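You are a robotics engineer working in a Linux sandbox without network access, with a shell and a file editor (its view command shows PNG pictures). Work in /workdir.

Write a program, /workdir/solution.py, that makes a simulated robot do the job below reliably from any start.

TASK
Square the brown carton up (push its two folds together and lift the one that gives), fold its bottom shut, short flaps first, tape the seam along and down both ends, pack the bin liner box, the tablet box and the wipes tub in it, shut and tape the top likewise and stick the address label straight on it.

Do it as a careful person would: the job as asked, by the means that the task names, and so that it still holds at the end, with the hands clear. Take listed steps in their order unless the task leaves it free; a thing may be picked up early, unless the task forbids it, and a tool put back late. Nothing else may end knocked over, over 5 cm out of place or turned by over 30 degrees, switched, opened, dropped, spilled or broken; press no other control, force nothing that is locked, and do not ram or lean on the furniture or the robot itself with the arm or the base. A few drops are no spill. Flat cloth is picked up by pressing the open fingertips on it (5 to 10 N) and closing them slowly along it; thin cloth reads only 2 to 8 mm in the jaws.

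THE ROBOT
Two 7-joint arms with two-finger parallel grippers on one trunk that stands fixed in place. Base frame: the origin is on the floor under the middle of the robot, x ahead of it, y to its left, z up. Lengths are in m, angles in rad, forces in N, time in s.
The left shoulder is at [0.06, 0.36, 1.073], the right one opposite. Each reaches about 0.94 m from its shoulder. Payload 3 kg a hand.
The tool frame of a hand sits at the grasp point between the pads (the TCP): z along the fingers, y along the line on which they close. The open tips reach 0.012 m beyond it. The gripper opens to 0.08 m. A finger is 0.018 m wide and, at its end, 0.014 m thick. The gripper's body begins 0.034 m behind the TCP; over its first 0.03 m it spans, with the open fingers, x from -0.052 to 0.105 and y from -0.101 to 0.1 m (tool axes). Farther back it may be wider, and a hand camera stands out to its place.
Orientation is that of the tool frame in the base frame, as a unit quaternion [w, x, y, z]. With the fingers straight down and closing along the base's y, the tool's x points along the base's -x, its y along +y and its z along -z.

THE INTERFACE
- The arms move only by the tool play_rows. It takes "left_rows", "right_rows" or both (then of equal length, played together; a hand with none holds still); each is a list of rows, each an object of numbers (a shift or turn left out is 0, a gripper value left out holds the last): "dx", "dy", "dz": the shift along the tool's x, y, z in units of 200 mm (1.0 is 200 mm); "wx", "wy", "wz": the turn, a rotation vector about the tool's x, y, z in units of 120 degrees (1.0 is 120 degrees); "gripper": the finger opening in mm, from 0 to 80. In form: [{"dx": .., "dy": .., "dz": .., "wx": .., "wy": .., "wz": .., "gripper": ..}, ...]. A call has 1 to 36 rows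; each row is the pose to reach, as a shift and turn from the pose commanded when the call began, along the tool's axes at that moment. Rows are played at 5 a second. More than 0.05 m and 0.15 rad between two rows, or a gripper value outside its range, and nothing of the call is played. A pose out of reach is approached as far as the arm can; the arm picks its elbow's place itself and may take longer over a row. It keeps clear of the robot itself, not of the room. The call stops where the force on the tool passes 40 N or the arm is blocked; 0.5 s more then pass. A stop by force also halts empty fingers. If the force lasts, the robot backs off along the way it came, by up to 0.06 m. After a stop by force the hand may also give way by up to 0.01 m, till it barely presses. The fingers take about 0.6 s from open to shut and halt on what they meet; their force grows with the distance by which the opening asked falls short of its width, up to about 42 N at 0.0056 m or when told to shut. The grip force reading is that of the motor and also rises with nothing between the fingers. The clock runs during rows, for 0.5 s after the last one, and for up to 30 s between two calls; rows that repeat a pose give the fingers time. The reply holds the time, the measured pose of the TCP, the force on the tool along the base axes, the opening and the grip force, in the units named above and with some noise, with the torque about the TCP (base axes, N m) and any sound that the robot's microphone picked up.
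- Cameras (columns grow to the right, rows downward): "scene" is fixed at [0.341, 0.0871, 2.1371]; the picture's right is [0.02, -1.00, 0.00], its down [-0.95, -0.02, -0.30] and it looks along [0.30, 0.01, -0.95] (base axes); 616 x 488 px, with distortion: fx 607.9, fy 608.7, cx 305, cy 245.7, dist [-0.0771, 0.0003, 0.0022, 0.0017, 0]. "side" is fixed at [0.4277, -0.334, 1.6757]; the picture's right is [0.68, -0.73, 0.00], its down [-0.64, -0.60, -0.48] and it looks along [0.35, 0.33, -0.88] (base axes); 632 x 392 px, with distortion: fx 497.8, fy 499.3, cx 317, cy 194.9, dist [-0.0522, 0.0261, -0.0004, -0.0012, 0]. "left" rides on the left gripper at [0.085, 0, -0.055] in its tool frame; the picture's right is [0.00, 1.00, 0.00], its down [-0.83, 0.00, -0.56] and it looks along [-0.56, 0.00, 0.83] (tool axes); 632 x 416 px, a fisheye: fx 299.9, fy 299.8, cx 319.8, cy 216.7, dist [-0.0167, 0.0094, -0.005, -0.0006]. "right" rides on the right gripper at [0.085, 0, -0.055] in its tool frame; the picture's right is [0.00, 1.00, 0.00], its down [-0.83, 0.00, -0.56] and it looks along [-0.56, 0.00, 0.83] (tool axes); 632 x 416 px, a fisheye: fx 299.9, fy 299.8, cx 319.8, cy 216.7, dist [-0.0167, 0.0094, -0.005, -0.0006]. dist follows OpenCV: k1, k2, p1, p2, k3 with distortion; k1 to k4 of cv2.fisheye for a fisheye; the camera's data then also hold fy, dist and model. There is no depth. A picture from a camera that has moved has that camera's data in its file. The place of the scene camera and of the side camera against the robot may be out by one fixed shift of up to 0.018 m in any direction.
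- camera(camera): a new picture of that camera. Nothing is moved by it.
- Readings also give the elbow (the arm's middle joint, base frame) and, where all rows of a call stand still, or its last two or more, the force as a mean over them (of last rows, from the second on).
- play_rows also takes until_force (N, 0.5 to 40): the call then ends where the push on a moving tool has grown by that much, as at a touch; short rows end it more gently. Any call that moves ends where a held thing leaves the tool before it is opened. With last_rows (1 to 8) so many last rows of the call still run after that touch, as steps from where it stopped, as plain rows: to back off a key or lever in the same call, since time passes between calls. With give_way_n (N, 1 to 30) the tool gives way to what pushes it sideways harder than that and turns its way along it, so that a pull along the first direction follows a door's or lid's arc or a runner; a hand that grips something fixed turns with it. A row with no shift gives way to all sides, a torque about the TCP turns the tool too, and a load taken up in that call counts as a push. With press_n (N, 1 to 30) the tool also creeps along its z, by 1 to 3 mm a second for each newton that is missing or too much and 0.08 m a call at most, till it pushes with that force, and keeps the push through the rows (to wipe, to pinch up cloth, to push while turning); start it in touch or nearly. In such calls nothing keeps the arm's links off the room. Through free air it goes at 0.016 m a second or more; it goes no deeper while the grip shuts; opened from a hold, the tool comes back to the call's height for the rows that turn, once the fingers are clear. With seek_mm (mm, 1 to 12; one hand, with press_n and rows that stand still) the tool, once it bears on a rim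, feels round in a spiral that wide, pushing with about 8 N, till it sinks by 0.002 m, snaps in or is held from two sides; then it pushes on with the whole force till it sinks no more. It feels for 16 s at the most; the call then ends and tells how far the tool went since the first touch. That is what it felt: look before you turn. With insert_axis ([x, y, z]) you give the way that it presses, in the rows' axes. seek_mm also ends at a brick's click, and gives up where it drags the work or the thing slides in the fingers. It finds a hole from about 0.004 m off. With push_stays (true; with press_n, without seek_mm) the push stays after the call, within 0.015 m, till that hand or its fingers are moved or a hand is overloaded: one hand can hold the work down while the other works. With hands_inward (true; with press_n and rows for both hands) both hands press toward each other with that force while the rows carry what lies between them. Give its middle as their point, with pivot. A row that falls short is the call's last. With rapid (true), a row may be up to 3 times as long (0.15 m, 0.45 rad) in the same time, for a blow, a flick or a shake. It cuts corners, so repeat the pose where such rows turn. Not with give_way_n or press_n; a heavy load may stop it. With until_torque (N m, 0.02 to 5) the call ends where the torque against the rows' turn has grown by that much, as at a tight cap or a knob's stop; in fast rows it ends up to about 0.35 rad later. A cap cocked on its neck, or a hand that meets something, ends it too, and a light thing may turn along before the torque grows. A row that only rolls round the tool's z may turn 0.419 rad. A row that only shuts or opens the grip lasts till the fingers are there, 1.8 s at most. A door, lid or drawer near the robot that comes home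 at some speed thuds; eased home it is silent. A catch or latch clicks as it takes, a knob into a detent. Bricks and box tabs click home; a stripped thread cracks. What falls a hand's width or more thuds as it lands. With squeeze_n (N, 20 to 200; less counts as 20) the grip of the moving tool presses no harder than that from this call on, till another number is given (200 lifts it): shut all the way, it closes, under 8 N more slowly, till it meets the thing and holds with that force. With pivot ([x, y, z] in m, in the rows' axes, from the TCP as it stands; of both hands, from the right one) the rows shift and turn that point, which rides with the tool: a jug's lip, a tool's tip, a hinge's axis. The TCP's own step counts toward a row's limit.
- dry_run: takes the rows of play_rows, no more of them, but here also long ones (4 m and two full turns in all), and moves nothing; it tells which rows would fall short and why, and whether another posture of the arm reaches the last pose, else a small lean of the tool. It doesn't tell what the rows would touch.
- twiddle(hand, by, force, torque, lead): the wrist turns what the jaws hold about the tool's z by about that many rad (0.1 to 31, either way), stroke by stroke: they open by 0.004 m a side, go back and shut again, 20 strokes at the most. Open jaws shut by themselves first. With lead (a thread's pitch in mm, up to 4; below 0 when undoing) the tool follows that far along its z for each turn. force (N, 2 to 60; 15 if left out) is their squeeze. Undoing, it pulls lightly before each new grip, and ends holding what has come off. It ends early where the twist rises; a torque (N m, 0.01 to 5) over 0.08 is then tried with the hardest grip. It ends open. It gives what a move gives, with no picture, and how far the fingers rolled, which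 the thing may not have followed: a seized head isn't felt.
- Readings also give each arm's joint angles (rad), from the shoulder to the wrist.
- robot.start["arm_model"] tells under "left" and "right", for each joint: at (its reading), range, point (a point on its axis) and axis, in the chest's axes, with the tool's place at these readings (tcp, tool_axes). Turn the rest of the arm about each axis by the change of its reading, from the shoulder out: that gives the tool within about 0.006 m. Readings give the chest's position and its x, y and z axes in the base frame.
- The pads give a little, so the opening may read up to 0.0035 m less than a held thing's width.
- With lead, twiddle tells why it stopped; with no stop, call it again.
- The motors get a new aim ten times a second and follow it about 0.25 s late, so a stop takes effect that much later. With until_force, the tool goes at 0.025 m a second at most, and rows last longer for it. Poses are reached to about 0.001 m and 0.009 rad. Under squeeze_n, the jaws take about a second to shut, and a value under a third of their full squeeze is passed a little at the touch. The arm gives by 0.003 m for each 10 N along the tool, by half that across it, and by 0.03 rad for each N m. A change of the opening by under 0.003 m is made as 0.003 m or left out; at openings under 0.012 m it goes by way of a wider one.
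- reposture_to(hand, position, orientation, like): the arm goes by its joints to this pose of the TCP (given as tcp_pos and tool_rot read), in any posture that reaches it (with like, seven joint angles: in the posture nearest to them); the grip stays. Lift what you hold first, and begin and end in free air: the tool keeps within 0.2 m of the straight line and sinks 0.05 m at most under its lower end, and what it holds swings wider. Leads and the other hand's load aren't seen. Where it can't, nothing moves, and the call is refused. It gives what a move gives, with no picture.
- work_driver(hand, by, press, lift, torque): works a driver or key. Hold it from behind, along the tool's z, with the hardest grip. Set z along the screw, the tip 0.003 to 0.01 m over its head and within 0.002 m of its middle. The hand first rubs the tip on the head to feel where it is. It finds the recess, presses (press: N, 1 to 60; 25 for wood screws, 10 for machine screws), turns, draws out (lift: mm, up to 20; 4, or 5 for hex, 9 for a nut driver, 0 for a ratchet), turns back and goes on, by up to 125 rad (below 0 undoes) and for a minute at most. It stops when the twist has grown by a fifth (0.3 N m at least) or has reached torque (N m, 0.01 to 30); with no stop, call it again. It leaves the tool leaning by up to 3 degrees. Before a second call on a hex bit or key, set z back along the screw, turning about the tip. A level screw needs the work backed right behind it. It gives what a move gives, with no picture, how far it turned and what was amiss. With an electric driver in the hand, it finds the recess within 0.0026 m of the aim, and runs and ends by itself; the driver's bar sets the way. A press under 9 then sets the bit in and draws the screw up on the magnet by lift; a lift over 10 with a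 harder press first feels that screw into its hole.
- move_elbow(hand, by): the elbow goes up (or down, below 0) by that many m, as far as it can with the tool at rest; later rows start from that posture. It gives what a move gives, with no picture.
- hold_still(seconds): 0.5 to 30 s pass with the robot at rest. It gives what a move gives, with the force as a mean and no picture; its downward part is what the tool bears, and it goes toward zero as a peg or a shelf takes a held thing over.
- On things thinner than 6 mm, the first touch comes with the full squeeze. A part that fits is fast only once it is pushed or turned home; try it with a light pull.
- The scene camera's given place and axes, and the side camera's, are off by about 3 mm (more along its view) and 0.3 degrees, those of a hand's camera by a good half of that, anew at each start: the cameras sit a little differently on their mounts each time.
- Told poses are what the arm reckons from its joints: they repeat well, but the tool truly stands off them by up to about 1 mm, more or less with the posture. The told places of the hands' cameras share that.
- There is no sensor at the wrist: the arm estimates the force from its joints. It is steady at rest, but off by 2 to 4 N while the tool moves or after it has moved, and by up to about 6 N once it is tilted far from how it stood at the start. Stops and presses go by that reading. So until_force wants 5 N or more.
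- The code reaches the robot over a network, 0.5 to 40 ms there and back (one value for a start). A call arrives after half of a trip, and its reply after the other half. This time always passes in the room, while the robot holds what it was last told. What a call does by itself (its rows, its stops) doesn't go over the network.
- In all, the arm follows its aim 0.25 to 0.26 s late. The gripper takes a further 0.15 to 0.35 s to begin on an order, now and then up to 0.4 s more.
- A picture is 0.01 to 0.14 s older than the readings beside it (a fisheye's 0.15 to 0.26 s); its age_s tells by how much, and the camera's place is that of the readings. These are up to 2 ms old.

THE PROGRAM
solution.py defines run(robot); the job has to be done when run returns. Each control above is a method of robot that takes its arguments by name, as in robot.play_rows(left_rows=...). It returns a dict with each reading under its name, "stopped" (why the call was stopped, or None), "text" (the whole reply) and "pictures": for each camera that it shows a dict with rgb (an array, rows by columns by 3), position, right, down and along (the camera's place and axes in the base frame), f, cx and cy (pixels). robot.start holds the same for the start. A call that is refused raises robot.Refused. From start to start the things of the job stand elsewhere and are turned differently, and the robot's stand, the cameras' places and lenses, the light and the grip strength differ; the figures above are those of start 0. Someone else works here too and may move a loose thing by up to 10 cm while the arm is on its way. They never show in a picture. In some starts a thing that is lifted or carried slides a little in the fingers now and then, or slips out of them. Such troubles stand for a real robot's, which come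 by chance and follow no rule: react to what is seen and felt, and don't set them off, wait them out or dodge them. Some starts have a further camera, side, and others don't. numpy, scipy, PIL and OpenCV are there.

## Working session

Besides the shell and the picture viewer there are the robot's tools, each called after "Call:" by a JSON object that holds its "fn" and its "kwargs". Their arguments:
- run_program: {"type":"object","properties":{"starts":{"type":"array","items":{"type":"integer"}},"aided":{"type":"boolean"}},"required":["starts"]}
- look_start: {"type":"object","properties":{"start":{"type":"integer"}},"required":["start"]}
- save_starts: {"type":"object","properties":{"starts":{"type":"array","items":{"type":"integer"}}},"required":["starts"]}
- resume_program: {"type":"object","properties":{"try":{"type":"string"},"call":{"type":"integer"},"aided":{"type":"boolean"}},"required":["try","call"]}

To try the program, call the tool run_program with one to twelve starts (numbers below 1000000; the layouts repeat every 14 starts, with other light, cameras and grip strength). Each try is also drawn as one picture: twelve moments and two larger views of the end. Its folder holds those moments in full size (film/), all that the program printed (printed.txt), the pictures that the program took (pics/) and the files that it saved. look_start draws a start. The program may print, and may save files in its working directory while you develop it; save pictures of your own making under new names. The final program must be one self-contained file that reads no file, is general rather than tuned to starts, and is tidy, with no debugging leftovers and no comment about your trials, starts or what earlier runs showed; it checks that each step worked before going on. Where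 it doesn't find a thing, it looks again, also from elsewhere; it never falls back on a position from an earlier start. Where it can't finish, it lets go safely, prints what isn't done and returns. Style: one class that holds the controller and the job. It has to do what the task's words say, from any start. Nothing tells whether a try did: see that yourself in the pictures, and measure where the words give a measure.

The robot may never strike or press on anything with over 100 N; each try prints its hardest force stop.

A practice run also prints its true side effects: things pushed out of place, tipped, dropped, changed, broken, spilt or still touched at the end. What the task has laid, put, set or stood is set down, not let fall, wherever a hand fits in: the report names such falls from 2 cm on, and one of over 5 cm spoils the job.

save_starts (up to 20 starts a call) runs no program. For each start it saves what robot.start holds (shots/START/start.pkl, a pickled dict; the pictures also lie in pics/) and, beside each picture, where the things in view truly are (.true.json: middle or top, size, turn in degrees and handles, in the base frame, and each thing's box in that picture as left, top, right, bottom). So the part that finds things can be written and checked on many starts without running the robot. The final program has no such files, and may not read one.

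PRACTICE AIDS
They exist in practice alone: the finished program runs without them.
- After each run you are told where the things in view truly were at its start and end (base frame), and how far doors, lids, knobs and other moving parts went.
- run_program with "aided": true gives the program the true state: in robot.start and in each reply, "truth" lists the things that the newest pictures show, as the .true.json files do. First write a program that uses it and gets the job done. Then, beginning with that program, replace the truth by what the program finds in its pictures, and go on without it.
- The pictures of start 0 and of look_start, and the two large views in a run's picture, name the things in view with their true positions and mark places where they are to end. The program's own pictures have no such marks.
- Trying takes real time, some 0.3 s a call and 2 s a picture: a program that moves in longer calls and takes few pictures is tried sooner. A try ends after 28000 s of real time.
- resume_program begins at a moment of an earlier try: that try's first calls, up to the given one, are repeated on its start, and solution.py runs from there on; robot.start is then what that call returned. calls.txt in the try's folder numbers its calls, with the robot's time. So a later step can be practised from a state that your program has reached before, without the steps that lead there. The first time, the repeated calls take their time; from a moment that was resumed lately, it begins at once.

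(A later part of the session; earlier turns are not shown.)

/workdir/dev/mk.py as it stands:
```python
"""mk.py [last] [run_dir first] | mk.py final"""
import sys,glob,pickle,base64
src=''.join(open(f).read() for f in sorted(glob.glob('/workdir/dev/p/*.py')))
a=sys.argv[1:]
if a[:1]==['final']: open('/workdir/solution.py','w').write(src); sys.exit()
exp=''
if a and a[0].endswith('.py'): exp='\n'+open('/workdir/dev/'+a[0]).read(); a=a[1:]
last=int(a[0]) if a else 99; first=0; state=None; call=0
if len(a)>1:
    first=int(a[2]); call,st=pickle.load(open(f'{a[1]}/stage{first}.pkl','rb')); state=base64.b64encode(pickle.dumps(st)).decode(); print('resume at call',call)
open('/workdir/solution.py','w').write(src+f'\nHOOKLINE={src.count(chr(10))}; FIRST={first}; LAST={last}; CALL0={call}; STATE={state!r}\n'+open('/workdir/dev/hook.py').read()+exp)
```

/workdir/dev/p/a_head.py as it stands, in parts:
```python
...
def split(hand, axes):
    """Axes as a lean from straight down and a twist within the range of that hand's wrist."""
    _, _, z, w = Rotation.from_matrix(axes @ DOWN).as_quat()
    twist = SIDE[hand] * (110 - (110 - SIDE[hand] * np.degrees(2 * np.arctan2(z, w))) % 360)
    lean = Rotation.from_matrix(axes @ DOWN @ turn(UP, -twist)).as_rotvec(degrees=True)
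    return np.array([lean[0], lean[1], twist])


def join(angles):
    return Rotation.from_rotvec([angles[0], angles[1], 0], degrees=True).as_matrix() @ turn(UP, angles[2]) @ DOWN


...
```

```bash
cd /workdir/dev; cat p/d_square.py p/e_flaps.py
```

```text
    # Squaring and turning the carton

    def clear_bench(self):
        """Choose where to work, clear of the tape gun, and move the goods that are in the way there."""
        across = -Y * np.sign(sin(-self.carton[2]))
        middle = spot((BENCH_X, 0))
        fold = middle - across * (LENGTH + WIDTH) / 2
        poses = [backstop_pose(fold - across * 0.008, across, 2), backstop_pose(fold + across * 0.065, across, 58, 0.0238),
                 hook_pose(fold + across * 0.008, across, 2), hook_pose(fold + across * 0.08, across, 20),
                 *clasp_poses(middle + UP * 0.052, Y, HALF_WIDTH + 0.025, -35, 46).values()]
        swept = np.vstack([hand_points(pose, 0.08) for pose in poses]
                          + [middle + lattice((-HALF_TUBE, HALF_TUBE), (-0.185, 0.185), (0, 0))])

        def lack(name, y):
            return max(0.012 - room(swept + Y * y, footprints(name, self.places[name])), 0)

        def cost(y):
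            return 1000 * lack(GUN, y) + sum(lack(name, y) > 0 for name in PACKING) + 25 * abs(y + 0.06)

        self.bench = min(np.arange(-0.11, 0.001, 0.005), key=cost)
        for name in (TUB, TABLET, LINER):
            if lack(name, self.bench) > 0:
                self.move_aside(name)

    def drag_to_bench(self):
        """Slide the flat carton under the fingertips of one hand till it lies straight at the bench."""
        for attempt in tries("the flat carton can't be slid into place", 6):
            self.find_tube(2)
            offset, twist = spot((BENCH_X - 0.005, self.bench)) - spot(self.carton), wrap(90 - self.carton[2], 180)
            if np.linalg.norm(offset) < 0.006 + 0.001 * attempt and abs(twist) < 2 + 0.5 * attempt:
                return
            twist += np.clip(twist, -2, 2) * (np.linalg.norm(offset) < 0.02)
            hand, other = (LEFT, RIGHT) if self.carton[1] + offset[1] / 2 > -0.02 else (RIGHT, LEFT)
            axes = turn(UP, -twist) @ DOWN
            lever = turn(UP, -twist) @ (-0.03, 0.05 * SIDE[hand], 0)
            start = spot(self.carton, TABLE + 0.034) + lever
            self.travel({hand: (start, axes), other: shifted(self.aim[other], Y * SIDE[other] * 0.12)})
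            self.nudge(hand, -UP * 0.02, step=0.003, until_force=6)
            start = spot(start, self.aim[hand][0][2])
            way = [(start + offset * t + turn(UP, twist * t) @ lever - lever, turn(UP, twist * t) @ axes) for t in (0.35, 0.7, 1.07)]
            self.play({hand: way}, step=0.012, swing=4, press_n=5)
            self.nudge(hand, UP * 0.06)

    def lift_fold(self, back, hook, fold, across, start):
        """Push the two folds together, raise the one that gives and carry the carton a little way with it."""
        def both(stop_at, hook_at, angle):
            climb = np.interp(angle, (24, 60), (0, 0.004)) * (UP + across * cos(angle) / sin(angle))
            return {back: backstop_pose(fold + across * stop_at + climb, across, np.interp(angle, (24, 72), (2, 46))),
                    hook: hook_pose(fold + across * hook_at, across, angle)}

        self.travel({hand: shifted(pose, UP * 0.02) for hand, pose in both(-0.008, 0.008, start).items()}, {back: 0.04, hook: 0.08})
        self.play_both([both(-0.008, 0.008, start)], step=0.01)
        rest, closed, wanted = self.force(hook) - self.force(back), 0.0, np.interp(start, (6, 18, 30), (28, 6, 1))
        for _ in tries("the folds can't be pushed together", 8):
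            self.play_both([both(closed, -closed, start)] * 2)
            push = (self.force(hook) - self.force(back) - rest) @ across / 2
            if push > wanted:
                break
            closed += np.clip((wanted + 3 - push) * 0.0005, 0.001, 0.008)

        def stroke(angle, shift):
            inward = closed + 0.0005 * (min(np.interp(angle, (6, 18, 30), (push, 9, 2)), push) - push)
            return both(shift + inward, shift - inward, angle)

        carry = (spot((0, self.bench)) - spot((0, fold[1]))) @ across - 0.105
        self.play_both([stroke(angle, carry * np.interp(angle, (34, 64), (0, 1))) for angle in np.r_[3, 4.5, 6:74:2] if angle > start])
        self.play_both([stroke(angle, carry) for angle in range(70, 22, -4)] + [both(carry - 0.006, carry + 0.002, 20)])
        return fold + across * carry

    def push_over(self, back, hook, fold, across, start):
        """Bend the walls well past square and hold them there, so that they spring back to square."""
        def both(angle):
            reach = min(((height - CARD) * cos(angle) - CARD) / sin(angle) + behind for height, behind in ((0.0085, 0.0095), (0.0238, 0)))
            return {back: backstop_pose(fold + across * (0.001 + reach), across, 58, 0.0238),
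                    hook: hook_pose(fold, across, angle, np.interp(angle, (20, 60, 86, 100, 120), (0, 0.001, 0.009, 0.008, 0.001)))}

        self.settle({back: [backstop_pose(fold - across * 0.015, across, 2), backstop_pose(fold - across * 0.012, across, 58, 0.0238)]},
                    step=0.01, swing=7)
        self.play_both([both(start)], step=0.008)
        self.play_both([both(angle) for angle in np.arange(start, 87, 3)])
        self.play({back: [shifted(self.aim[back], UP * up - across * out) for up, out in ((0.005, 0.02), (0.16, 0.04))]}, step=0.035)
        self.play({hook: [both(angle)[hook] for angle in np.linspace(90, 134, 12)]})
        self.wait(25)
        self.play({hook: [hook_pose(fold, across, angle) for angle in np.linspace(130, 100, 10)]
                   + [hook_pose(fold + across * 0.01 * i, across, 100, -0.003 * i) for i in range(1, 8)]})

    def square(self):
        for _ in tries("the carton doesn't stay square", 4):
            self.find_tube(90, 2, 20, 45, 70)
            if abs(self.carton[3] - 90) < 8:
                return
            if self.carton[3] < 6:
                self.drag_to_bench()
            across, angle = heading(self.carton[2]), self.carton[3]
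            back, hook = (LEFT, RIGHT) if across[1] < 0 else (RIGHT, LEFT)
            fold = spot(self.carton) - across * (LENGTH + WIDTH * cos(angle)) / 2
            if angle < 30:
                fold, angle = self.lift_fold(back, hook, fold, across, angle), 20
            else:
                self.travel({back: backstop_pose(fold - across * 0.015, across, 2),
                             hook: hook_pose(fold + across * 0.012, across, angle)}, {back: 0.04, hook: 0.08})
            self.push_over(back, hook, fold, across, min(angle, 84))
            self.carton[:2], self.top = (fold + across * LENGTH / 2)[:2], TABLE + WIDTH + 2 * CARD

    def roll(self, yaw, half_span, lean, half, grip, way, goal):
        """Take the carton between both hands and roll it a quarter turn onto the goal.

        It rolls away from the robot if way is 1, towards it if way is -1, and only slides if way is 0.
        The hands face each other along yaw. half holds half the carton's depth and height before the roll,
        grip where the hands take it: ahead of its middle and above the table.
        """
        def clasp(share, gap, rise=0.0, pitch=None):
            axis, angle = heading(yaw + (90 - yaw) * share), way * 90 * share
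            height = TABLE + rise * abs(way) + half @ (abs(sin(angle)), cos(angle))
            middle = spot(self.carton[:2] + (goal - self.carton[:2]) * share, height)
            middle += turn(axis, angle) @ (np.cross(axis, UP) * grip[0] + UP * (grip[1] - half[1]))
            return clasp_poses(middle, axis, half_span + gap, 10 + angle - 45 * way if pitch is None else pitch, lean)

        half, goal = np.array(half), np.array(goal)
        if self.aim[LEFT][0][2] > self.top + 0.1:
            self.travel(clasp(0, 0.025), {LEFT: 0.05, RIGHT: 0.05}, over=self.top + 0.12)
        else:
            self.settle({hand: [clasp(0, 0.025, pitch=pitch)[hand] for pitch in range(-35, 56, 15)] for hand in SIDE}, step=0.025)
        rest = self.force(LEFT) - self.force(RIGHT)
        self.play_both([clasp(0, -0.005)], step=0.008)
        if (self.force(LEFT) - self.force(RIGHT) - rest) @ heading(yaw) / 2 < 4:
            raise RuntimeError("the carton isn't between the hands")
        self.play_both([clasp(0, -0.005, 0.01)] + [clasp(share, -0.005, 0.02) for share in np.linspace(0, 1, 17)])
        self.play_both([clasp(1, -0.005, 0.001)], step=0.006)
        self.play_both([clasp(1, 0.025)], step=0.008)
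        self.carton[:2] = goal

    def slide_carton(self, y):
        """Slide the shut carton till it stands straight on the line of the bench, so far to the left."""
        goal = (BENCH_X, y)
        for _ in tries("the carton can't be slid into place"):
            self.find_standing((52, 90), (90,))
            if np.linalg.norm(self.carton[:2] - goal) < 0.022 and abs(self.carton[2]) < 6:
                return
            self.roll(self.carton[2] + 90, HALF_WIDTH, 46, (0, 0), (0, self.top - TABLE - 0.04), 0, goal)
            self.carton[2] = 0

    def swing_to_bench(self):
        """Carry the open carton by a long flap till it stands at the bench with its seam pointing ahead."""
        def pinch(place, rise):
            return spot(place, self.top + 0.066 + rise) - heading(place[2] + 90) * (WIDTH + CARD) / 2, turn(UP, place[2]) @ DOWN

        goal = np.array([BENCH_X, self.bench, 0])
        for _ in tries("the carton can't be set straight", 4):
            self.find_standing((0,), (0,))
            start = np.r_[self.carton[:2], wrap(self.carton[2] + 45, 180) - 45]
            if np.linalg.norm((start - goal)[:2]) < 0.012 and abs(start[2]) < 4:
                self.carton[2] = start[2]
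                return
            self.travel({RIGHT: pinch(start, 0.05), LEFT: shifted(self.aim[LEFT], Y * 0.15)}, {RIGHT: 0.04})
            self.play({RIGHT: [pinch(start, 0)]}, step=0.02)
            if self.jaws(RIGHT, 0) > 0.0005:
                self.play({RIGHT: [pinch(start + (goal - start) * share, 0.02) for share in np.linspace(0, 1, 16)]}, step=0.01)
                self.play({RIGHT: [pinch(goal, 0)]}, step=0.005)
                self.carton[:3] = goal
            self.jaws(RIGHT, 0.03)

    def stand_bottom_up(self):
        self.find_tube(90)
        way = -np.sign(sin(self.carton[2]))
        self.roll(wrap(self.carton[2] - 90, 180) + 90, HALF_LENGTH, 42, (HALF_TUBE, HALF_WIDTH), (0, 0.11), way, (BENCH_X - 0.012, self.bench))
        self.carton, self.top = np.r_[self.carton[:2], -90, 0], TABLE + WALL + FLAP - 0.0005

    def stand_upright(self):
        self.find_standing((90,), (90,))
        half, goal = (self.top - TABLE + CARD / 2) / 2, (BENCH_X, self.bench)
        self.roll(self.carton[2] + 90, HALF_WIDTH, 46, (HALF_LENGTH, half), (0, 0.125), -1, goal)
        self.roll(90, HALF_WIDTH, 46, (half, HALF_LENGTH), (-0.021, HALF_LENGTH), -1, goal)
        self.carton, self.top = np.r_[goal, 0, -self.carton[3]], TABLE + WALL + 0.0015

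    # The flaps

    @property
    def left(self):
        return heading(self.carton[2] + 90)

    @property
    def near(self):
        return -heading(self.carton[2])

    def on(self, left, near, up):
        """A point counted from the middle of the standing carton's rim."""
        return spot(self.carton, self.top + up) + self.left * left + self.near * near

    def on_long_flap(self, side, angle, radius, face, axes, gap=0.0):
        """The pose that touches the outer (face 1) or inner (face -1) face of a long flap folded in by this angle."""
        out = self.left * side
        normal = face * (out * cos(angle) + UP * sin(angle))
        point = self.on(side * (WIDTH + CARD) / 2, 0, 0) + (UP * cos(angle) - out * sin(angle)) * radius
        return touching(point + normal * (CARD / 2 + gap), normal, axes)

    def spread_long_flaps(self):
        """Bend both long flaps outward, out of the way of the short ones and of the goods, and take out any shear."""
        def both(angle, slide, gap=0.0):
            return {hand: shifted(self.on_long_flap(side, angle, 0.051, -1, leaning(self.left * side, 8), gap), self.near * side * slide)
                    for hand, side in SIDE.items()}

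        for _ in tries("the long flaps don't stay open", 4):
            self.find_standing((0, -42), (0,), front=True)
            if max(self.carton[4:6]) < -28:
                return
            start, slide = min(max(self.carton[4:6]), 2), -0.09 * sin(self.carton[3]) * (self.top > TABLE + WIDTH)
            self.travel(both(start, 0, 0.012), {LEFT: 0, RIGHT: 0})
            self.play_both([both(angle, 0) for angle in np.linspace(start, -77, 12)] + [both(-77, slide * t) for t in (0.3, 0.6, 1)])
            self.wait(8)
            self.play_both([both(angle, slide) for angle in np.linspace(-68, -28, 4)])

    def crease_pose(self, end, angle, rise=0.0):
        """The shut fingertips bear on the free edge of the near (end 1) or far (end -1) short flap.

        They stand askew to the edge, so that it can't slip in between them.
        """
        lean, sunk = (np.interp(angle, (25, 60), limits) for limits in ((26, 16), (0.008, 0.005)))
        height = FLAP * cos(angle) + CARD / 2 * sin(angle) + 0.014 * np.tan(np.radians(max(angle - 90, 0))) - sunk
        edge = self.on(-0.012, end * ((LENGTH + CARD) / 2 - FLAP * sin(angle)), height + rise)
        return held_at(edge, leaning(heading(-104), lean, -1), (-0.009, 0, 0.012))

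    def fold_short_flaps(self):
        for _ in tries("the short flaps don't stay down", 6):
            self.find_standing((-42,), (62, 0))
            if min(self.carton[6:8]) > 40:
                return
            end, start = (-1, self.carton[6]) if self.carton[6] <= 40 else (1, self.carton[7])
            self.travel({RIGHT: self.crease_pose(end, start, 0.01), LEFT: shifted(self.aim[LEFT], self.left * 0.1)},
                        {RIGHT: 0}, over=self.top + FLAP + 0.05)
            self.play({RIGHT: [self.crease_pose(end, angle) for angle in np.r_[start, start, np.linspace(start, 108, 22)]]})
            self.wait(8)
            self.play({RIGHT: [self.crease_pose(end, angle) for angle in np.linspace(100, 50, 5)]})

    def push_pose(self, hand, angle, gap=0.0):
        if hand == LEFT:
            axes = leaning(self.left, np.interp(angle, (-30, 60, 90), (75, 70, 52)))
            return self.on_long_flap(1, angle, np.interp(angle, (-15, 40), (0.071, 0.055)), 1, axes, gap)
        return self.on_long_flap(-1, angle, 0.058, 1, leaning(-self.left, np.interp(angle, (-40, 20), (60, 42)), -1), gap)

    def fold_long_flaps(self):
        """Hold both short flaps flat with the right hand, fold the left long flap on them, then the right one."""
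        def hold(height):
            return held_at(self.on(-0.02, 0, height), leaning(-self.left, 28, -1), (-0.009, 0, 0.012))

        def push(hand, first, last, count):
            self.play({hand: [self.push_pose(hand, angle) for angle in np.linspace(first, last, count)]})

        def outside(hand):
            return shifted(self.push_pose(hand, -40, 0.02), self.left * SIDE[hand] * 0.035)

        self.find_standing((-42, 52), (62,))
        self.travel({LEFT: outside(LEFT), RIGHT: hold(0.045)}, {LEFT: 0, RIGHT: 0.08})
        self.play({LEFT: [self.push_pose(LEFT, -40, 0.012)], RIGHT: [hold(-0.011)]}, step=0.008)
        push(LEFT, -40, 70, 25)
        position, axes = shifted(self.aim[RIGHT], UP * 0.02)
        self.play({RIGHT: [(position, axes), (position - axes[:, 2] * 0.09, axes)]}, step=0.035)
        push(LEFT, 75, 94, 5)
        self.travel({RIGHT: outside(RIGHT)}, {RIGHT: 0}, over=self.top + FLAP + 0.04)
        self.play({RIGHT: [self.push_pose(RIGHT, -40, 0.012)]}, step=0.02)
        push(RIGHT, -40, 92, 20)
        self.wait(8)
        self.play({hand: [self.push_pose(hand, angle) for angle in np.linspace(86, 40, 6)] for hand in SIDE})
        self.play({hand: [shifted(self.aim[hand], UP * 0.07 + self.left * side * 0.08)] for hand, side in SIDE.items()})
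        self.find_standing((52, -30), (90,))
        if min(self.carton[4:6]) < 35:
            raise RuntimeError("the long flaps don't stay down")
```

```bash
cd /workdir/dev; cat p/f_tape.py p/g_label.py p/z_run.py
```

```text
    # The tape

    def holding_gun(self, origin, axes):
        """The pose of the right hand that has the gun there."""
        return origin + axes @ (self.hold[0], 0, self.hold[1]), axes @ turn(Y, self.hold[2]) @ DOWN

    def gun_pose(self, rise):
        return self.holding_gun(spot(self.places[GUN], 0.779 + rise), turn(UP, self.places[GUN][2]))

    def swing_poses(self):
        """From the gun lying flat to the gun hanging head down beside the carton, all close over the table."""
        return [self.gun_pose(0.03)] + [(np.array([0.74, -0.38, 0.78 + 0.189 * sin(dive) + 0.029 * cos(dive)]),
                                         turn(UP, -90) @ turn(Y, dive + self.hold[2]) @ DOWN) for dive in range(0, 91, 15)]

    def roller_pose(self, near, up, lean=0.0):
        """The pose that has the gun's roller there, with the handle leaning towards the robot.

        The roller keeps a little to the right, the more so at the near end, which yields that way under its push.
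        """
        axes = turn(self.left, -lean) @ np.column_stack([-UP, -self.near, -self.left])
        return self.holding_gun(self.on(np.interp(lean, (8, 55), (-0.002, -0.0045)), near, up) - axes @ ROLLER, axes)

    def check_hold(self):
        """See how the hanging gun has drooped in the jaws. If it seems to have slid too, feel for the table with it."""
        picture = self.picture(RIGHT)
        picture["free"][300:] = False
        picture["free"][350:412, 290:350] = True
        guesses = [np.r_[self.hold + change, 0, 0] for change in ((0, 0, 0), (0, 0, -10), (-0.04, 0, -5))]
        hold, score = match([picture], [filled(paint(picture, "red"), 2000)], lambda hold, _: handle_shape(hold, self.pose(RIGHT)),
                            guesses, np.array([0.01, 0.003, 6, 0.003, 1]))
        if score < 0.75:
            raise RuntimeError("the tape gun has twisted in the jaws")
        self.hold = np.r_[GUN_HOLD[0], hold[1:3]]
        if abs(hold[0] - GUN_HOLD[0]) > 0.004:
            hanging = self.swing_poses()[-1]
            self.play({RIGHT: [hanging, shifted(hanging, -UP * 0.045)]}, step=0.005, until_force=7)
            self.hold[0] = ROLLER[0] + 0.012 + TABLE - self.aim[RIGHT][0][2]
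            self.settle({RIGHT: [hanging]})

    def find_gun(self):
        """The origin and axes of the gun, however it lies."""
        pictures = []
        for x, y, twist in ((0.6, -0.44, 0), (0.72, -0.5, 60), (0.76, -0.27, 90), (0.66, -0.12, 0)):
            pictures += self.pictures_from({RIGHT: (np.array([x, y, 1.1]), turn(UP, twist) @ leaning(-X, 5))})
        place, score = match_gun(pictures)
        if score < 0.3:
            raise RuntimeError("the tape gun isn't found")
        return gun_frame(place)

    def gun_merit(self, gun, pose, opening):
        """How well the right hand can take the fallen gun in this pose; below zero if it can't."""
        reach = max(stretch(RIGHT, shifted(pose, -pose[1][:, 2] * back)) for back in (0, 0.03))
        lean = np.linalg.norm(split(RIGHT, pose[1])[:2])
        if reach > 0.717 or lean > 70:
            return -1.0
        points = hand_points(pose, opening)
        local = (points[:len(BODY)] - gun[0]) @ gun[1]
        local[:, 2] = np.abs(local[:, 2])
        carton = [(spot(self.carton), self.carton[2], HALF_LENGTH, HALF_WIDTH, self.top + 0.05 - TABLE)]
        space = min(room(points, carton), room(np.linspace(wrist(RIGHT, pose), SHOULDER[RIGHT], 25), carton) - 0.05,
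                    room(local, [(X * 0.005, 0, 0.065, 0.011, 0.013), (ROLL, 0, 0.045, 0.045, 0.027)]), points[:, 2].min() - TABLE, 0.01)
        beyond = np.minimum(points[:, 0] - 0.87 - 0.34 * (points[:, 2] - TABLE), points[:, 1] + 0.27).max()
        return space / (1 + lean / 30 + 60 * max(reach - 0.69, 0) + 100 * max(beyond, 0))

    def drag_gun(self, gun):
        """Draw a gun that can't be gripped into the open, with the fingertips on its roll or its handle."""
        origin, axes = gun
        crown = origin + axes @ ROLL + UP * (0.053 * np.hypot(*axes[2, :2]) + 0.028 * abs(axes[2, 2]))
        rim = crown + unit(spot(SHOULDER[RIGHT] - crown, 0)) * 0.04 * abs(axes[2, 2])
        tops = [(crown, 1), (rim, 0.8), *((origin + axes[:, 0] * along + UP * 0.014, 0.2) for along in (-0.05, 0, 0.04))]
        poses = [(touching(top, UP, join(angles)), worth) for top, worth in tops
                 for angles in itertools.product(range(-45, 46, 15), range(-45, 46, 15), range(0, 360, 30))]
        pose, _ = max(poses, key=lambda choice: self.gun_merit(gun, choice[0], 0) * choice[1])
        if self.gun_merit(gun, pose, 0) < 0:
            if self.carton[1] > self.bench + 0.07:
                raise RuntimeError("the tape gun lies out of reach")
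            self.slide_carton(self.bench + 0.115)
            return
        self.travel({RIGHT: shifted(pose, UP * 0.025)}, {RIGHT: 0})
        self.nudge(RIGHT, -UP * 0.045, step=0.005, until_force=7)
        way = spot((0.74, -0.44) - crown[:2], 0)
        self.play({RIGHT: [shifted(self.aim[RIGHT], by) for by in (way * Y * 0.7, way)]}, step=0.008, press_n=10)
        self.nudge(RIGHT, UP * 0.05)

    def recover_gun(self):
        """Bring a gun that has slipped out of the hand back to lie flat at its place."""
        for _ in tries("the tape gun can't be put back", 8):
            if not self.gun_astray:
                return
            self.attempt(self.find_standing, (52, 90), (90,))
            origin, axes = gun = self.find_gun()
            grips = [((origin + axes @ grip[0], axes @ grip[1]), *rest) for grip, *rest in gun_grips(self.gun_home)]
            pose, opening, _, goal = max(grips, key=lambda grip: self.gun_merit(gun, *grip[:2]) / (1 + grip[2]))
            if self.gun_merit(gun, pose, opening) < 0:
                self.drag_gun(gun)
                continue
            self.travel({RIGHT: shifted(pose, -pose[1][:, 2] * 0.06)}, {RIGHT: opening})
            if self.play({RIGHT: [pose]}, step=0.01, until_force=9) or self.jaws(RIGHT, 0) < 0.018:
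                self.jaws(RIGHT, opening)
                self.nudge(RIGHT, -pose[1][:, 2] * 0.07, step=0.02)
                continue
            self.nudge(RIGHT, UP * 0.03, step=0.006)
            beside = pose[0][1] < self.carton[1] - 0.17
            self.travel({RIGHT: shifted(goal, UP * 0.06)}, over=pose[0][2] + 0.06 if beside else self.top + 0.17)
            self.play({RIGHT: [shifted(goal, -UP * 0.02)]}, step=0.005, until_force=8)
            self.jaws(RIGHT, opening)
            self.nudge(RIGHT, -goal[1][:, 2] * 0.09, step=0.01)
            if axes[:, 2] @ pose[1][:, 2] < -0.5:
                self.places[GUN] = self.gun_home
                self.gun_astray = self.gun_has_moved()

    def gun_has_moved(self):
        """Look where the gun lies, and tell whether that isn't where it was thought to be."""
        place, self.hold = self.places[GUN], GUN_HOLD
        if not self.spot_thing(GUN, *self.pictures_from({RIGHT: self.gun_pose(0.14)})):
            self.survey(RIGHT, [GUN])
        return np.linalg.norm((self.places[GUN] - place)[:3] * (1, 1, 0.001)) > 0.02

    def take_gun(self):
        self.gun_astray = True
        for _ in tries("the tape gun can't be picked up", 4):
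            if self.gun_has_moved():
                self.gun_home = self.places[GUN]
                continue
            self.settle({RIGHT: [self.gun_pose(0.06)]}, {RIGHT: 0.036}, step=0.03)
            blocked = self.play({RIGHT: [self.gun_pose(0)]}, step=0.01, until_force=9)
            if not blocked and abs(self.jaws(RIGHT, 0) - 0.022) < 0.003:
                self.put_down = self.put_gun_back
                self.settle({RIGHT: [self.gun_pose(0.005), self.gun_pose(0.015), *self.swing_poses()]})
                return
            self.jaws(RIGHT, 0.036)

    def put_gun_back(self):
        self.places[GUN] = self.gun_home
        position, axes = self.aim[RIGHT]
        offset = position - self.on(0, 0, 0)
        clear = position + unit(offset) * 0.025
        self.play({RIGHT: [(clear, axes), (clear - self.left * max(offset @ self.left + 0.14, 0), axes), *self.swing_poses()[::-1]]})
        self.play({RIGHT: [self.gun_pose(-0.01)]}, step=0.005, until_force=9)
        self.release(RIGHT, 0.036)
        self.gun_astray = self.gun_has_moved()

    def run_roller(self, stages):
        self.play({RIGHT: [self.roller_pose(*stage) for stage in stages]})
        return self.heard()

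    def heard(self):
        return self.state["text"].partition("heard:")[2].partition("\n")[0]

    def hold_flaps_shut(self):
        """Press both long flaps down at the near end, one finger on each, and see where the carton then stands."""
        def straddle(height):
            return self.on(0, 0.092, height + 0.012), facing(-UP, self.near)

        self.travel({LEFT: straddle(0.065), RIGHT: shifted(self.side_views(self.top + 0.14)[RIGHT], -Y * 0.06)}, {LEFT: 0.076})
        for angle in (45, 53, 62, 74, 94):
            self.play({LEFT: [straddle(0.06 * cos(angle) + 0.001)]}, {LEFT: WIDTH + CARD - 0.12 * sin(angle)}, step=0.01)
        place, score = self.match_carton([self.picture(hand) for hand in SIDE], lambda place, _: carton_shape(place, self.top),
                                         [np.r_[self.carton[:4], [90] * 4]], (0.01, 0.02, 4, 1, 0.1, 0.1, 0.1, 0.1))
        if score < 0.5:
            raise RuntimeError("the flaps aren't held shut")
        self.carton = place

    def lay_strip(self, tail):
        """Run the gun up the far end, along the seam and down the near end."""
        self.recover_gun()
        self.hold_flaps_shut()
        self.take_gun()
        self.check_hold()
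        way = [shifted(self.roller_pose(-0.14, -tail, 8), -self.left * 0.14)]
        wall = [(near, -tail, 8) for near in (-0.136, -0.133, -0.127, -0.121, -0.116)]
        wall += [(-0.113 + 0.013 * t, -tail + (tail - 0.009) * t, 8) for t in np.linspace(0, 1, 9)]
        corner = [(-0.108, -0.008, 8), (-0.116, -0.004, 6), (-0.121, 0.004, 5), (-0.12, 0.016, 3), (-0.11, 0.021, 1),
                  (-0.098, 0.019), (-0.098, 0.011), (-0.098, 0.011)]
        self.play({RIGHT: way + [self.roller_pose(*stage) for stage in wall + corner]})
        stuck, sounds = self.heard().count("rip") > 1, self.heard().partition("rip")[2]
        sounds += self.run_roller([(near, 0.0115) for near in np.linspace(-0.094, -0.065, 7)])
        if self.opening(RIGHT) > 0.0245:
            raise RuntimeError("the tape gun is caught at the far edge")
        anchor = touching(self.on(0.052, 0.02, CARD / 2), UP, leaning(self.left, 45))
        self.nudge(LEFT, UP * 0.03)
        self.settle({LEFT: [shifted(anchor, (self.left + UP) * 0.06), shifted(anchor, UP * 0.01)]}, {LEFT: 0})
        self.play({LEFT: [shifted(anchor, -UP * 0.006)]}, step=0.005)
        sounds += self.run_roller([(near, 0.012) for near in np.linspace(-0.06, 0.09, 20)])
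        sounds += self.run_roller([(0.09 + 0.01 * t, 0.012 - 0.003 * t, 55 * t) for t in np.linspace(0, 1, 14)[1:]])
        corner = [(0.105, 0.01, 55), (0.11, 0.012, 55), (0.118, 0.017, 58), (0.128, 0.015, 64), (0.133, 0.007, 71),
                  (0.134, -0.002, 78), (0.131, -0.007, 84), (0.125, -0.007, 84)]
        sounds += self.run_roller(corner + [(0.12, up, 84) for up in np.linspace(-0.007, -0.025, 5)])
        sag = 0.004 + np.clip(10 * (self.opening(RIGHT) - 0.0221), 0, 0.008)
        cut = self.run_roller([(0.12, up, 84) for up in np.linspace(-0.028, sag - tail, 5)]
                              + [(0.12, sag - tail, lean) for lean in (77, 70, 63, 56, 50, 46, 46, 42, 42, 42)])
        self.strip_whole = stuck and "snap" not in sounds and "snap" in cut
        self.put_gun_back()
        self.nudge(LEFT, self.left * 0.03 + UP * 0.06)

    def taped(self, picture, line):
        """Whether tape lies along these points: there the colour is fuller than on the card beside them."""
        outer, *inner, other = (sample(picture, line + self.left * offset)[1:].prod(0) for offset in (-0.038, -0.011, 0.011, 0.038))
        return np.mean(np.minimum(*inner) > 1.1 * (outer + other) / 2) > 0.85

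    def seam_is_taped(self):
        def wall(end):
            return [self.on(0, end * HALF_LENGTH, up) for up in np.linspace(-0.033, -0.008, 10)]

        self.nudge(LEFT, self.left * 0.15)
        axes = turn(UP, self.carton[2]) @ DOWN
        near, = self.pictures_from({RIGHT: (self.on(-0.03, 0.15, 0.1), axes)})
        far, = self.pictures_from({RIGHT: (self.on(-0.05, -0.125, 0.06), turn(self.left, -20) @ turn(UP, 160) @ axes)})
        self.travel({RIGHT: self.side_views(1.08)[RIGHT]})
        seam = [self.on(0, along, CARD) for along in np.linspace(-0.105, 0.105, 30)]
        return self.taped(near, wall(1)) and self.taped(near, seam) and self.taped(far, wall(-1))

    def tape(self, tail):
        for attempt in tries("the tape doesn't lie along the seam and down both ends", 4):
            if not (self.strip_whole and self.top < TABLE + WIDTH):
                self.recover_gun()
            self.slide_carton(self.bench)
            if (self.strip_whole or attempt > 1) and self.seam_is_taped():
                self.strip_whole = False
                return
            self.lay_strip(tail)

    # The label

    def take_label(self):
        """Pinch the end that stands out over the feeder and peel the label off.

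        A label that was taken before and is no longer on the feeder clings to a finger, and is pinched there.
        """
        for _ in tries("the label isn't found"):
            ahead = heading(self.places[LABEL][2])
            picture, = self.pictures_from({LEFT: (spot(self.places[LABEL], 0.96) - ahead * 0.12, leaning(-ahead, 15))})
            if self.spot_thing(LABEL, picture):
                break
            if self.attempt(self.survey, LEFT, [LABEL]) and LABEL in self.lifted:
                self.jaws(LEFT, 0)
                return
        ahead = heading(self.places[LABEL][2])
        tips = spot(self.places[LABEL], TABLE + self.places[LABEL][5]) - ahead * 0.043
        self.travel({LEFT: label_pose(tips - ahead * 0.04, ahead, 40)}, {LEFT: 0.03}, over=0.93)
        self.play({LEFT: [label_pose(tips, ahead, 40)]}, step=0.008)
        self.jaws(LEFT, 0.018)
        self.nudge(LEFT, UP * 0.012, step=0.008)
        self.jaws(LEFT, 0)
        self.lifted.add(LABEL)
        self.nudge(LEFT, UP * 0.1, step=0.006)

    def stick_label(self):
        """Let the hanging end of the label down on the left flap, lower the rest after it and pin it while letting go."""
        if self.attempt(self.find_label) is None:
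            return
        ahead, end = -self.near, self.on(0.037, -0.052, 0.002)
        pin = touching(self.on(0.016, -0.04, CARD / 2), UP, leaning(turn(UP, 60) @ -self.left, 28))
        aside = shifted(pin, UP * 0.04 - self.left * 0.06)
        self.travel({RIGHT: aside}, {RIGHT: 0})
        self.take_label()
        self.travel({LEFT: label_pose(end - ahead * 0.077 + UP * 0.09, ahead, 30)}, over=self.top + 0.13)
        stages = ((0.077, 0.064, 30), (0.086, 0.05, 38), (0.092, 0.038, 48), (0.094, 0.03, 55))
        self.play({LEFT: [label_pose(end - ahead * back + UP * up, ahead, pitch) for back, up, pitch in stages]}, step=0.004, swing=3)
        self.play({RIGHT: [shifted(pin, UP * 0.015 - self.left * 0.015), *(shifted(pin, UP * rise) for rise in (0.005, 0, -0.004, -0.004))]})
        self.jaws(LEFT, 0.014)
        self.nudge(LEFT, UP * 0.02 - ahead * 0.045, step=0.004)
        self.play({RIGHT: [shifted(pin, UP * 0.015), aside]})
        self.find_label()

    def find_label(self):
        """The place of the label on the carton."""
        def shape(place, _):
            return thing_shape(LABEL, np.r_[place, self.places[LABEL][3:5], self.top + CARD / 2 - TABLE])

        pictures, masks = self.find_standing((90,), (90,)), []
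        lid = [block(self.on(0, 0, CARD / 2), self.near * LENGTH, self.left * WIDTH, UP * 0.001)]
        for picture in pictures:
            pixels = np.argwhere(np.ones_like(picture["free"]))[:, ::-1]
            inside = miss(picture, rays(picture, pixels), lid).reshape(picture["free"].shape) < 0
            masks.append(filled(paint(picture, "pale") & inside, 300))
        guess = np.r_[self.on(0.037, 0, 0)[:2], self.carton[2]]
        place, score = match(pictures, masks, shape, [guess], np.array([0.03, 0.03, 20]))
        if score < 0.6:
            raise RuntimeError("the label isn't on the carton")
        return place

    def press_label(self):
        place = self.find_label()
        along = heading(place[2])
        middle, axes = spot(place, self.top), facing(-UP, -along)
        self.travel({LEFT: (middle + along * 0.045 + UP * 0.04, axes), RIGHT: shifted(self.aim[RIGHT], -Y * 0.15)}, {LEFT: 0.03})
        for ahead in np.linspace(0.045, -0.045, 4):
            self.play({LEFT: [(middle + along * ahead + UP * up, axes) for up in (0.025, 0.016, 0.012, 0.009, 0.009, 0.009)]})
            self.nudge(LEFT, UP * 0.016)
        if abs(self.find_label()[2] - self.carton[2]) > 6:
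            raise RuntimeError("the label is askew")

    # The job

    def steps(self):
        return [("finding the things", self.find_everything),
                ("making room", self.clear_bench),
                ("squaring the carton", self.square),
                ("standing it bottom up", self.stand_bottom_up),
                ("setting it straight", self.swing_to_bench),
                ("opening the long bottom flaps", self.spread_long_flaps),
                ("folding the short bottom flaps", self.fold_short_flaps),
                ("folding the long bottom flaps", self.fold_long_flaps),
                ("taping the bottom", lambda: self.tape(0.055)),
                ("turning the carton upright", self.stand_upright),
                ("setting it straight again", self.swing_to_bench),
                ("opening the long top flaps", self.spread_long_flaps),
                ("packing the goods", self.pack_goods),
                ("folding the short top flaps", self.fold_short_flaps),
                ("folding the long top flaps", self.fold_long_flaps),
                ("taping the top", lambda: self.tape(0.043)),
                ("sticking the label on", self.stick_label),
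                ("pressing the label down straight", self.press_label),
                ("putting the tape gun back", self.recover_gun)]

    def let_go(self):
        """Put down what is still held, open the hands and draw them back."""
        if self.put_down and self.opening(RIGHT if self.put_down == self.put_gun_back else LEFT) > 0.01:
            self.attempt(self.put_down)
        for hand in SIDE:
            self.attempt(self.release, hand, self.opening(hand) + 0.016)
        self.attempt(self.play, {hand: [shifted(pose, -pose[1][:, 2] * 0.05)] for hand, pose in self.aim.items()}, step=0.01)
        rest = {hand: (np.array([0.58, 0.33 * side, 1.1]), DOWN) for hand, side in SIDE.items()}
        self.attempt(self.travel, rest, over=1.1)
        for hand in SIDE:
            self.attempt(self.unwind, hand, rest[hand][0])

    def attempt(self, action, *arguments, **options):
        """Gives what went wrong, or None."""
        try:
            action(*arguments, **options)
        except (RuntimeError, self.robot.Refused) as trouble:
            return trouble
        return None

    def work(self):
        steps = self.steps()
        for index, (_, step) in enumerate(steps):
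            for _ in range(10):
                trouble = self.attempt(step)
                if trouble is None:
                    break
                self.let_go()
            else:
                print(f"Given up because {trouble}. Not done: " + "; ".join(name for name, _ in steps[index:]))
                return
        print("The carton is packed, taped and labelled.")


def run(robot):
    CartonPacker(robot).work()
```

```bash
cd /workdir/dev; sed -i 's/self\.lifted/self.handled/g' p/*.py; grep -n "lifted" hook.py | head; python3 mk.py final; cd ..; python3 -m pyflakes solution.py 2>&1 | head; awk '{ if (length($0)>130) print NR": "length($0) }' solution.py | wc -l;  awk '{ if (length($0)>m) m=length($0) } END {print m}' solution.py; python3 - <<'E'
import ast,re
src=open('/workdir/solution.py').read()
t=ast.parse(src)
names=[n.name for n in ast.walk(t) if isinstance(n,(ast.FunctionDef,ast.ClassDef))]
for n in ast.walk(t):
    if isinstance(n,ast.Assign) and n in t.body:
        for x in ast.walk(n.targets[0]):
            if isinstance(x,ast.Name): names.append(x.id)
for n in set(names):
    if len(re.findall(r'\b'+n+r'\b',src))<2: print('unused',n)
for a in set(re.findall(r'self\.(\w+)',src)):
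    if len(re.findall(r'\.'+a+r'\b',src))<2 and ('def '+a) not in src: print('attr once',a)
E
wc solution.py
```

```text
python3.13: No module named pyflakes
25
150
unused run
unused __init__
 1465  9847 80490 solution.py
```

```bash
cd /workdir; awk 'length($0)>120' solution.py | wc -l; awk 'length($0)>130 {print NR": "$0}' solution.py
```

```text
60
323:     middles = [point for z in np.arange(0.76, 1.02, 0.015) for p, red in zip(pictures, masks["red"]) for point in patches(p, red, z)]
325:     turns = Rotation.from_euler("xyz", list(itertools.product(range(0, 360, 30), range(-80, 81, 16), range(0, 360, 12))), degrees=True)
469:             yield (X * along, turn(X, tilt + 180) @ axes), 0.045, cost, (np.array([0.64, -0.38, 0.895]), facing(heading(40), UP + heading(130) * 0.9))
582:         self.settle({hand: [lifted(hand, self.aim[hand], over), lifted(hand, goal, over), goal] for hand, goal in goals.items()}, grips)
636:         guesses = [np.r_[self.carton[:4], angles] for angles in itertools.product(long_flaps, long_flaps, short_flaps, short_flaps)]
730:             grips = itertools.product(range(0, 360, 90 if name == LINER else 180), range(40, 76, 5), [0], [place[3] / 2 - 0.016], [0.02])
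738:         return max([(None, 0.0)] + [(grip, self.merit(name, place, grip)) for grip in grips(name, place)], key=lambda result: result[1])
770:         for x, y, yaw in itertools.product(np.arange(0.6, 0.81, 0.03), np.arange(self.bench + 0.32, 0.45, 0.03), range(0, 360, 30)):
774:             if worth > best[0] and self.merit(name, place, grip) > enough and self.best_grip(name, place, self.packing_grips)[1] > 0.006:
885:             way = [(start + offset * t + turn(UP, twist * t) @ lever - lever, turn(UP, twist * t) @ axes) for t in (0.35, 0.7, 1.07)]
896:         self.travel({hand: shifted(pose, UP * 0.02) for hand, pose in both(-0.008, 0.008, start).items()}, {back: 0.04, hook: 0.08})
911:         self.play_both([stroke(angle, carry * np.interp(angle, (34, 64), (0, 1))) for angle in np.r_[3, 4.5, 6:74:2] if angle > start])
918:             reach = min(((height - CARD) * cos(angle) - CARD) / sin(angle) + behind for height, behind in ((0.0085, 0.0095), (0.0238, 0)))
920:                     hook: hook_pose(fold, across, angle, np.interp(angle, (20, 60, 86, 100, 120), (0, 0.001, 0.009, 0.008, 0.001)))}
922:         self.settle({back: [backstop_pose(fold - across * 0.015, across, 2), backstop_pose(fold - across * 0.012, across, 58, 0.0238)]},
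926:         self.play({back: [shifted(self.aim[back], UP * up - across * out) for up, out in ((0.005, 0.02), (0.16, 0.04))]}, step=0.035)
1011:         self.roll(wrap(self.carton[2] - 90, 180) + 90, HALF_LENGTH, 42, (HALF_TUBE, HALF_WIDTH), (0, 0.11), way, (BENCH_X - 0.012, self.bench))
1045:             return {hand: shifted(self.on_long_flap(side, angle, 0.051, -1, leaning(self.left * side, 8), gap), self.near * side * slide)
1054:             self.play_both([both(angle, 0) for angle in np.linspace(start, -77, 12)] + [both(-77, slide * t) for t in (0.3, 0.6, 1)])
1142:         hold, score = match([picture], [filled(paint(picture, "red"), 2000)], lambda hold, _: handle_shape(hold, self.pose(RIGHT)),
1174:                     room(local, [(X * 0.005, 0, 0.065, 0.011, 0.013), (ROLL, 0, 0.045, 0.045, 0.027)]), points[:, 2].min() - TABLE, 0.01)
1251:         self.play({RIGHT: [(clear, axes), (clear - self.left * max(offset @ self.left + 0.14, 0), axes), *self.swing_poses()[::-1]]})
1311:         outer, *inner, other = (sample(picture, line + self.left * offset)[1:].prod(0) for offset in (-0.038, -0.011, 0.011, 0.038))
1372:         self.play({LEFT: [label_pose(end - ahead * back + UP * up, ahead, pitch) for back, up, pitch in stages]}, step=0.004, swing=3)
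1373:         self.play({RIGHT: [shifted(pin, UP * 0.015 - self.left * 0.015), *(shifted(pin, UP * rise) for rise in (0.005, 0, -0.004, -0.004))]})
```

```bash
cd /workdir/dev; cp -r p p_bak_084; cat > reflow.py <<'E'
"""Break lines over 120 columns inside brackets; the syntax tree stays the same."""
import ast,glob,io,tokenize
files=sorted(glob.glob('/workdir/dev/p/*.py'))
texts=[open(f).read() for f in files]
before=ast.dump(ast.parse(''.join(texts)))
MARK='#<<<SPLIT>>>\n'
src=MARK.join(texts)
skip=set()
while True:
    lines=src.split('\n')
    long=[i for i,l in enumerate(lines) if len(l)>120 and l not in skip]
    if not long: break
    i=long[0]; line=lines[i]
    stack=[]; cands=[]; prev=None
    for t in tokenize.generate_tokens(io.StringIO(src).readline):
        if t.start[0]>i+1: break
        if t.start[0]==i+1 and stack and prev and prev.start[0]==i+1 and t.type not in (tokenize.NL,tokenize.NEWLINE):
            kind=0 if t.string=='for' else 1 if prev.string==',' else 2 if t.string in('if','and','or','+') and line[t.start[1]-1]==' ' else None
            if kind is not None and not (prev.string==',' and any(s[2] for s in stack[-1:])):
                ind=stack[-1][0]+1
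                a=line[:t.start[1]].rstrip(); b=' '*ind+line[t.start[1]:]
                if len(a)<=120 and len(b)<=120: cands.append((len(stack),kind,-len(a),a,b))
        if t.string in '([{' and t.type==tokenize.OP: stack.append([t.start[1],t.string,False])
        elif t.string in ')]}' and t.type==tokenize.OP: stack.pop()
        elif t.string in('for','lambda') and stack: stack[-1][2]=True
        elif t.string in('in',':') and stack: stack[-1][2]=False
        prev=t
    if not cands: skip.add(line); print('LEFT',i+1,line); continue
    *_,a,b=min(cands); lines[i:i+1]=[a,b]; src='\n'.join(lines); print(a);print(b)
parts=src.split(MARK)
assert ast.dump(ast.parse(''.join(parts)))==before
for f,t in zip(files,parts): open(f,'w').write(t)
E
python3 reflow.py
```

```text
LEFT 221     """The mask of a colour. The label is what is pale on the dark feeder, the tub what is yellow and the lid beside it."""
        rest = cv2.erode(np.uint8(~side & (~pale | (distance > 130) | (value < np.median(value[around])))),
                         np.ones((7, 7)))
    middles = [point for z in np.arange(0.76, 1.02, 0.015) for p, red in zip(pictures, masks["red"])
               for point in patches(p, red, z)]
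    turns = Rotation.from_euler("xyz", list(itertools.product(range(0, 360, 30), range(-80, 81, 16),
                                                              range(0, 360, 12))), degrees=True)
    return [(spot(place) + heading(place[2]) * u + heading(place[2] + 90) * v, place[2], *rest)
            for u, v, *rest in parts]
    return {hand: held_at(middle + axis * side * half_span, turn(axis, pitch) @ leaning(axis * side, lean),
                          (-0.009, 0, 0.012))
    return np.r_[place[:2], place[2] + twist, place[:2:-1]], (0, lean - 90, tilt, depth - place[5] / 2,
                                                              place[3] / 2 - shift)
            yield (X * along, turn(X, tilt + 180) @ axes), 0.045, cost, (np.array([0.64, -0.38, 0.895]),
                                                                         facing(heading(40), UP + heading(130) * 0.9))
        yield (ROLL - axes[:, 2] * 0.028, axes), 0.08, (tilt / 8) ** 2, (np.array([0.74, -0.42, 0.83]),
                                                                         turn(X, 45 * side) @ DOWN)
        rows = {hand: np.column_stack([np.interp(stages, range(count + 1), c) for c in way.T])
                for hand, way in ways.items()}
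            rows = {hand + "_rows": [self.row(hand, pose, (grips or {}).get(hand)) for pose in part[hand]]
                    for hand in part}
        self.settle({hand: [lifted(hand, self.aim[hand], over), lifted(hand, goal, over), goal]
                     for hand, goal in goals.items()}, grips)
        return {hand: (spot(self.carton, z) + Y * side * 0.17 + X * ahead, leaning(Y * side, 15))
                for hand, side in SIDE.items()}
        others = [np.r_[np.mean(middles, 0)[:2], guesses[0][2] + yaw, guesses[0][3:]]
                  for yaw in (0, 25, -25, 55, -55, 90)]
        pictures = self.find_carton(lambda place, _: tube_shape(place), guesses,
                                    (0.05, 0.05, 20, 0.3 if angles == (2,) else 15))
        guesses = [np.r_[self.carton[:4], angles]
                   for angles in itertools.product(long_flaps, long_flaps, short_flaps, short_flaps)]
        return self.find_carton(lambda place, _: carton_shape(place, self.top), guesses, (0.05, 0.05, 20, 3, *doubts),
                                front)
        score, place, size = max(map(fit, SIZES[name] if name in self.handled else SIZES[name][:1]),
                                 key=lambda result: result[0])
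            values = [sample(picture, line - heading(yaw) * offset)[2].mean()
                      for offset in np.arange(0.028, 0.043, 0.001)]
            self.carton[2] = wrap(min(self.carton[2], self.carton[2] + 180,
                                      key=lambda yaw: self.slot_shade(pictures, yaw)))
        doubt = 30 * max(reach - 0.685,
                         0) + abs(grip[2]) / 8 + abs(grip[1]) / 100 + 30 * abs(grip[3]) + 8 * (width > 0.07)
            grips = itertools.product(range(0, 360, 90 if name == LINER else 180), range(40, 76, 5), [0],
                                      [place[3] / 2 - 0.016], [0.02])
            return [grip for grip in grips if hand_points(grasp_pose(*righted(place, grip)), 0.07)[:, 2].min() > TABLE
                    + 0.01]
        return max([(None, 0.0)] + [(grip, self.merit(name, place, grip)) for grip in grips(name, place)],
                   key=lambda result: result[1])
        for x, y, yaw in itertools.product(np.arange(0.6, 0.81, 0.03), np.arange(self.bench + 0.32, 0.45, 0.03),
                                           range(0, 360, 30)):
LEFT 800             if worth > best[0] and self.merit(name, place, grip) > enough and self.best_grip(name, place, self.packing_grips)[1] > 0.006:
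        rows, columns = np.nonzero(cv2.erode(np.uint8(mask & picture["free"]),
                                             np.ones((15, 15) if name == TUB else (3, 3))))
        seen = (ground(picture, np.column_stack([columns, rows]), self.top) - spot(self.carton)) @ turn(UP,
                                                                                                        self.carton[2])
        self.settle({LEFT: [lifted(LEFT, self.aim[LEFT], beside[0][2]), beside, above, above,
                            self.packing_pose(name, 0.1)]})
        poses = [backstop_pose(fold - across * 0.008, across, 2),
                 backstop_pose(fold + across * 0.065, across, 58, 0.0238),
            way = [(start + offset * t + turn(UP, twist * t) @ lever - lever, turn(UP, twist * t) @ axes)
                   for t in (0.35, 0.7, 1.07)]
        self.travel({hand: shifted(pose, UP * 0.02) for hand, pose in both(-0.008, 0.008, start).items()},
                    {back: 0.04, hook: 0.08})
        self.play_both([stroke(angle, carry * np.interp(angle, (34, 64), (0, 1)))
                        for angle in np.r_[3, 4.5, 6:74:2] if angle > start])
            reach = min(((height - CARD) * cos(angle) - CARD) / sin(angle) + behind
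                        for height, behind in ((0.0085, 0.0095), (0.0238, 0)))
                    hook: hook_pose(fold, across, angle,
                                    np.interp(angle, (20, 60, 86, 100, 120), (0, 0.001, 0.009, 0.008, 0.001)))}
        self.settle({back: [backstop_pose(fold - across * 0.015, across, 2),
                            backstop_pose(fold - across * 0.012, across, 58, 0.0238)]},
        self.play({back: [shifted(self.aim[back], UP * up - across * out)
                          for up, out in ((0.005, 0.02), (0.16, 0.04))]}, step=0.035)
            self.settle({hand: [clasp(0, 0.025, pitch=pitch)[hand] for pitch in range(-35, 56, 15)] for hand in SIDE},
                        step=0.025)
            return spot(place, self.top + 0.066 + rise) - heading(place[2]
                                                                  + 90) * (WIDTH + CARD) / 2, turn(UP, place[2]) @ DOWN
                self.play({RIGHT: [pinch(start + (goal - start) * share, 0.02) for share in np.linspace(0, 1, 16)]},
                          step=0.01)
        self.roll(wrap(self.carton[2] - 90, 180) + 90, HALF_LENGTH, 42, (HALF_TUBE, HALF_WIDTH), (0, 0.11), way,
                  (BENCH_X - 0.012, self.bench))
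            return {hand: shifted(self.on_long_flap(side, angle, 0.051, -1, leaning(self.left * side, 8), gap),
                                  self.near * side * slide)
            self.play_both([both(angle, 0) for angle in np.linspace(start, -77, 12)]
                           + [both(-77, slide * t) for t in (0.3, 0.6, 1)])
            self.play({RIGHT: [self.crease_pose(end, angle)
                               for angle in np.r_[start, start, np.linspace(start, 108, 22)]]})
        return self.on_long_flap(-1, angle, 0.058, 1, leaning(-self.left, np.interp(angle, (-40, 20), (60, 42)), -1),
                                 gap)
                                         turn(UP, -90) @ turn(Y, dive + self.hold[2]) @ DOWN)
                                        for dive in range(0, 91, 15)]
        hold, score = match([picture], [filled(paint(picture, "red"), 2000)],
                            lambda hold, _: handle_shape(hold, self.pose(RIGHT)),
                    room(local, [(X * 0.005, 0, 0.065, 0.011, 0.013), (ROLL, 0, 0.045, 0.045, 0.027)]),
                    points[:, 2].min() - TABLE, 0.01)
        tops = [(crown, 1), (rim, 0.8),
                *((origin + axes[:, 0] * along + UP * 0.014, 0.2) for along in (-0.05, 0, 0.04))]
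        self.play({RIGHT: [(clear, axes), (clear - self.left * max(offset @ self.left + 0.14, 0), axes),
                           *self.swing_poses()[::-1]]})
        self.travel({LEFT: straddle(0.065), RIGHT: shifted(self.side_views(self.top + 0.14)[RIGHT], -Y * 0.06)},
                    {LEFT: 0.076})
            self.play({LEFT: [straddle(0.06 * cos(angle) + 0.001)]}, {LEFT: WIDTH + CARD - 0.12 * sin(angle)},
                      step=0.01)
        place, score = self.match_carton([self.picture(hand) for hand in SIDE],
                                         lambda place, _: carton_shape(place, self.top),
        outer, *inner, other = (sample(picture, line + self.left * offset)[1:].prod(0)
                                for offset in (-0.038, -0.011, 0.011, 0.038))
LEFT 1420         """Let the hanging end of the label down on the left flap, lower the rest after it and pin it while letting go."""
        self.play({LEFT: [label_pose(end - ahead * back + UP * up, ahead, pitch) for back, up, pitch in stages]},
                  step=0.004, swing=3)
        self.play({RIGHT: [shifted(pin, UP * 0.015 - self.left * 0.015),
                           *(shifted(pin, UP * rise) for rise in (0.005, 0, -0.004, -0.004))]})
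        self.travel({LEFT: (middle + along * 0.045 + UP * 0.04, axes), RIGHT: shifted(self.aim[RIGHT], -Y * 0.15)},
                    {LEFT: 0.03})
            self.play({LEFT: [(middle + along * ahead + UP * up, axes)
                              for up in (0.025, 0.016, 0.012, 0.009, 0.009, 0.009)]})
        self.attempt(self.play, {hand: [shifted(pose, -pose[1][:, 2] * 0.05)] for hand, pose in self.aim.items()},
                     step=0.01)
```

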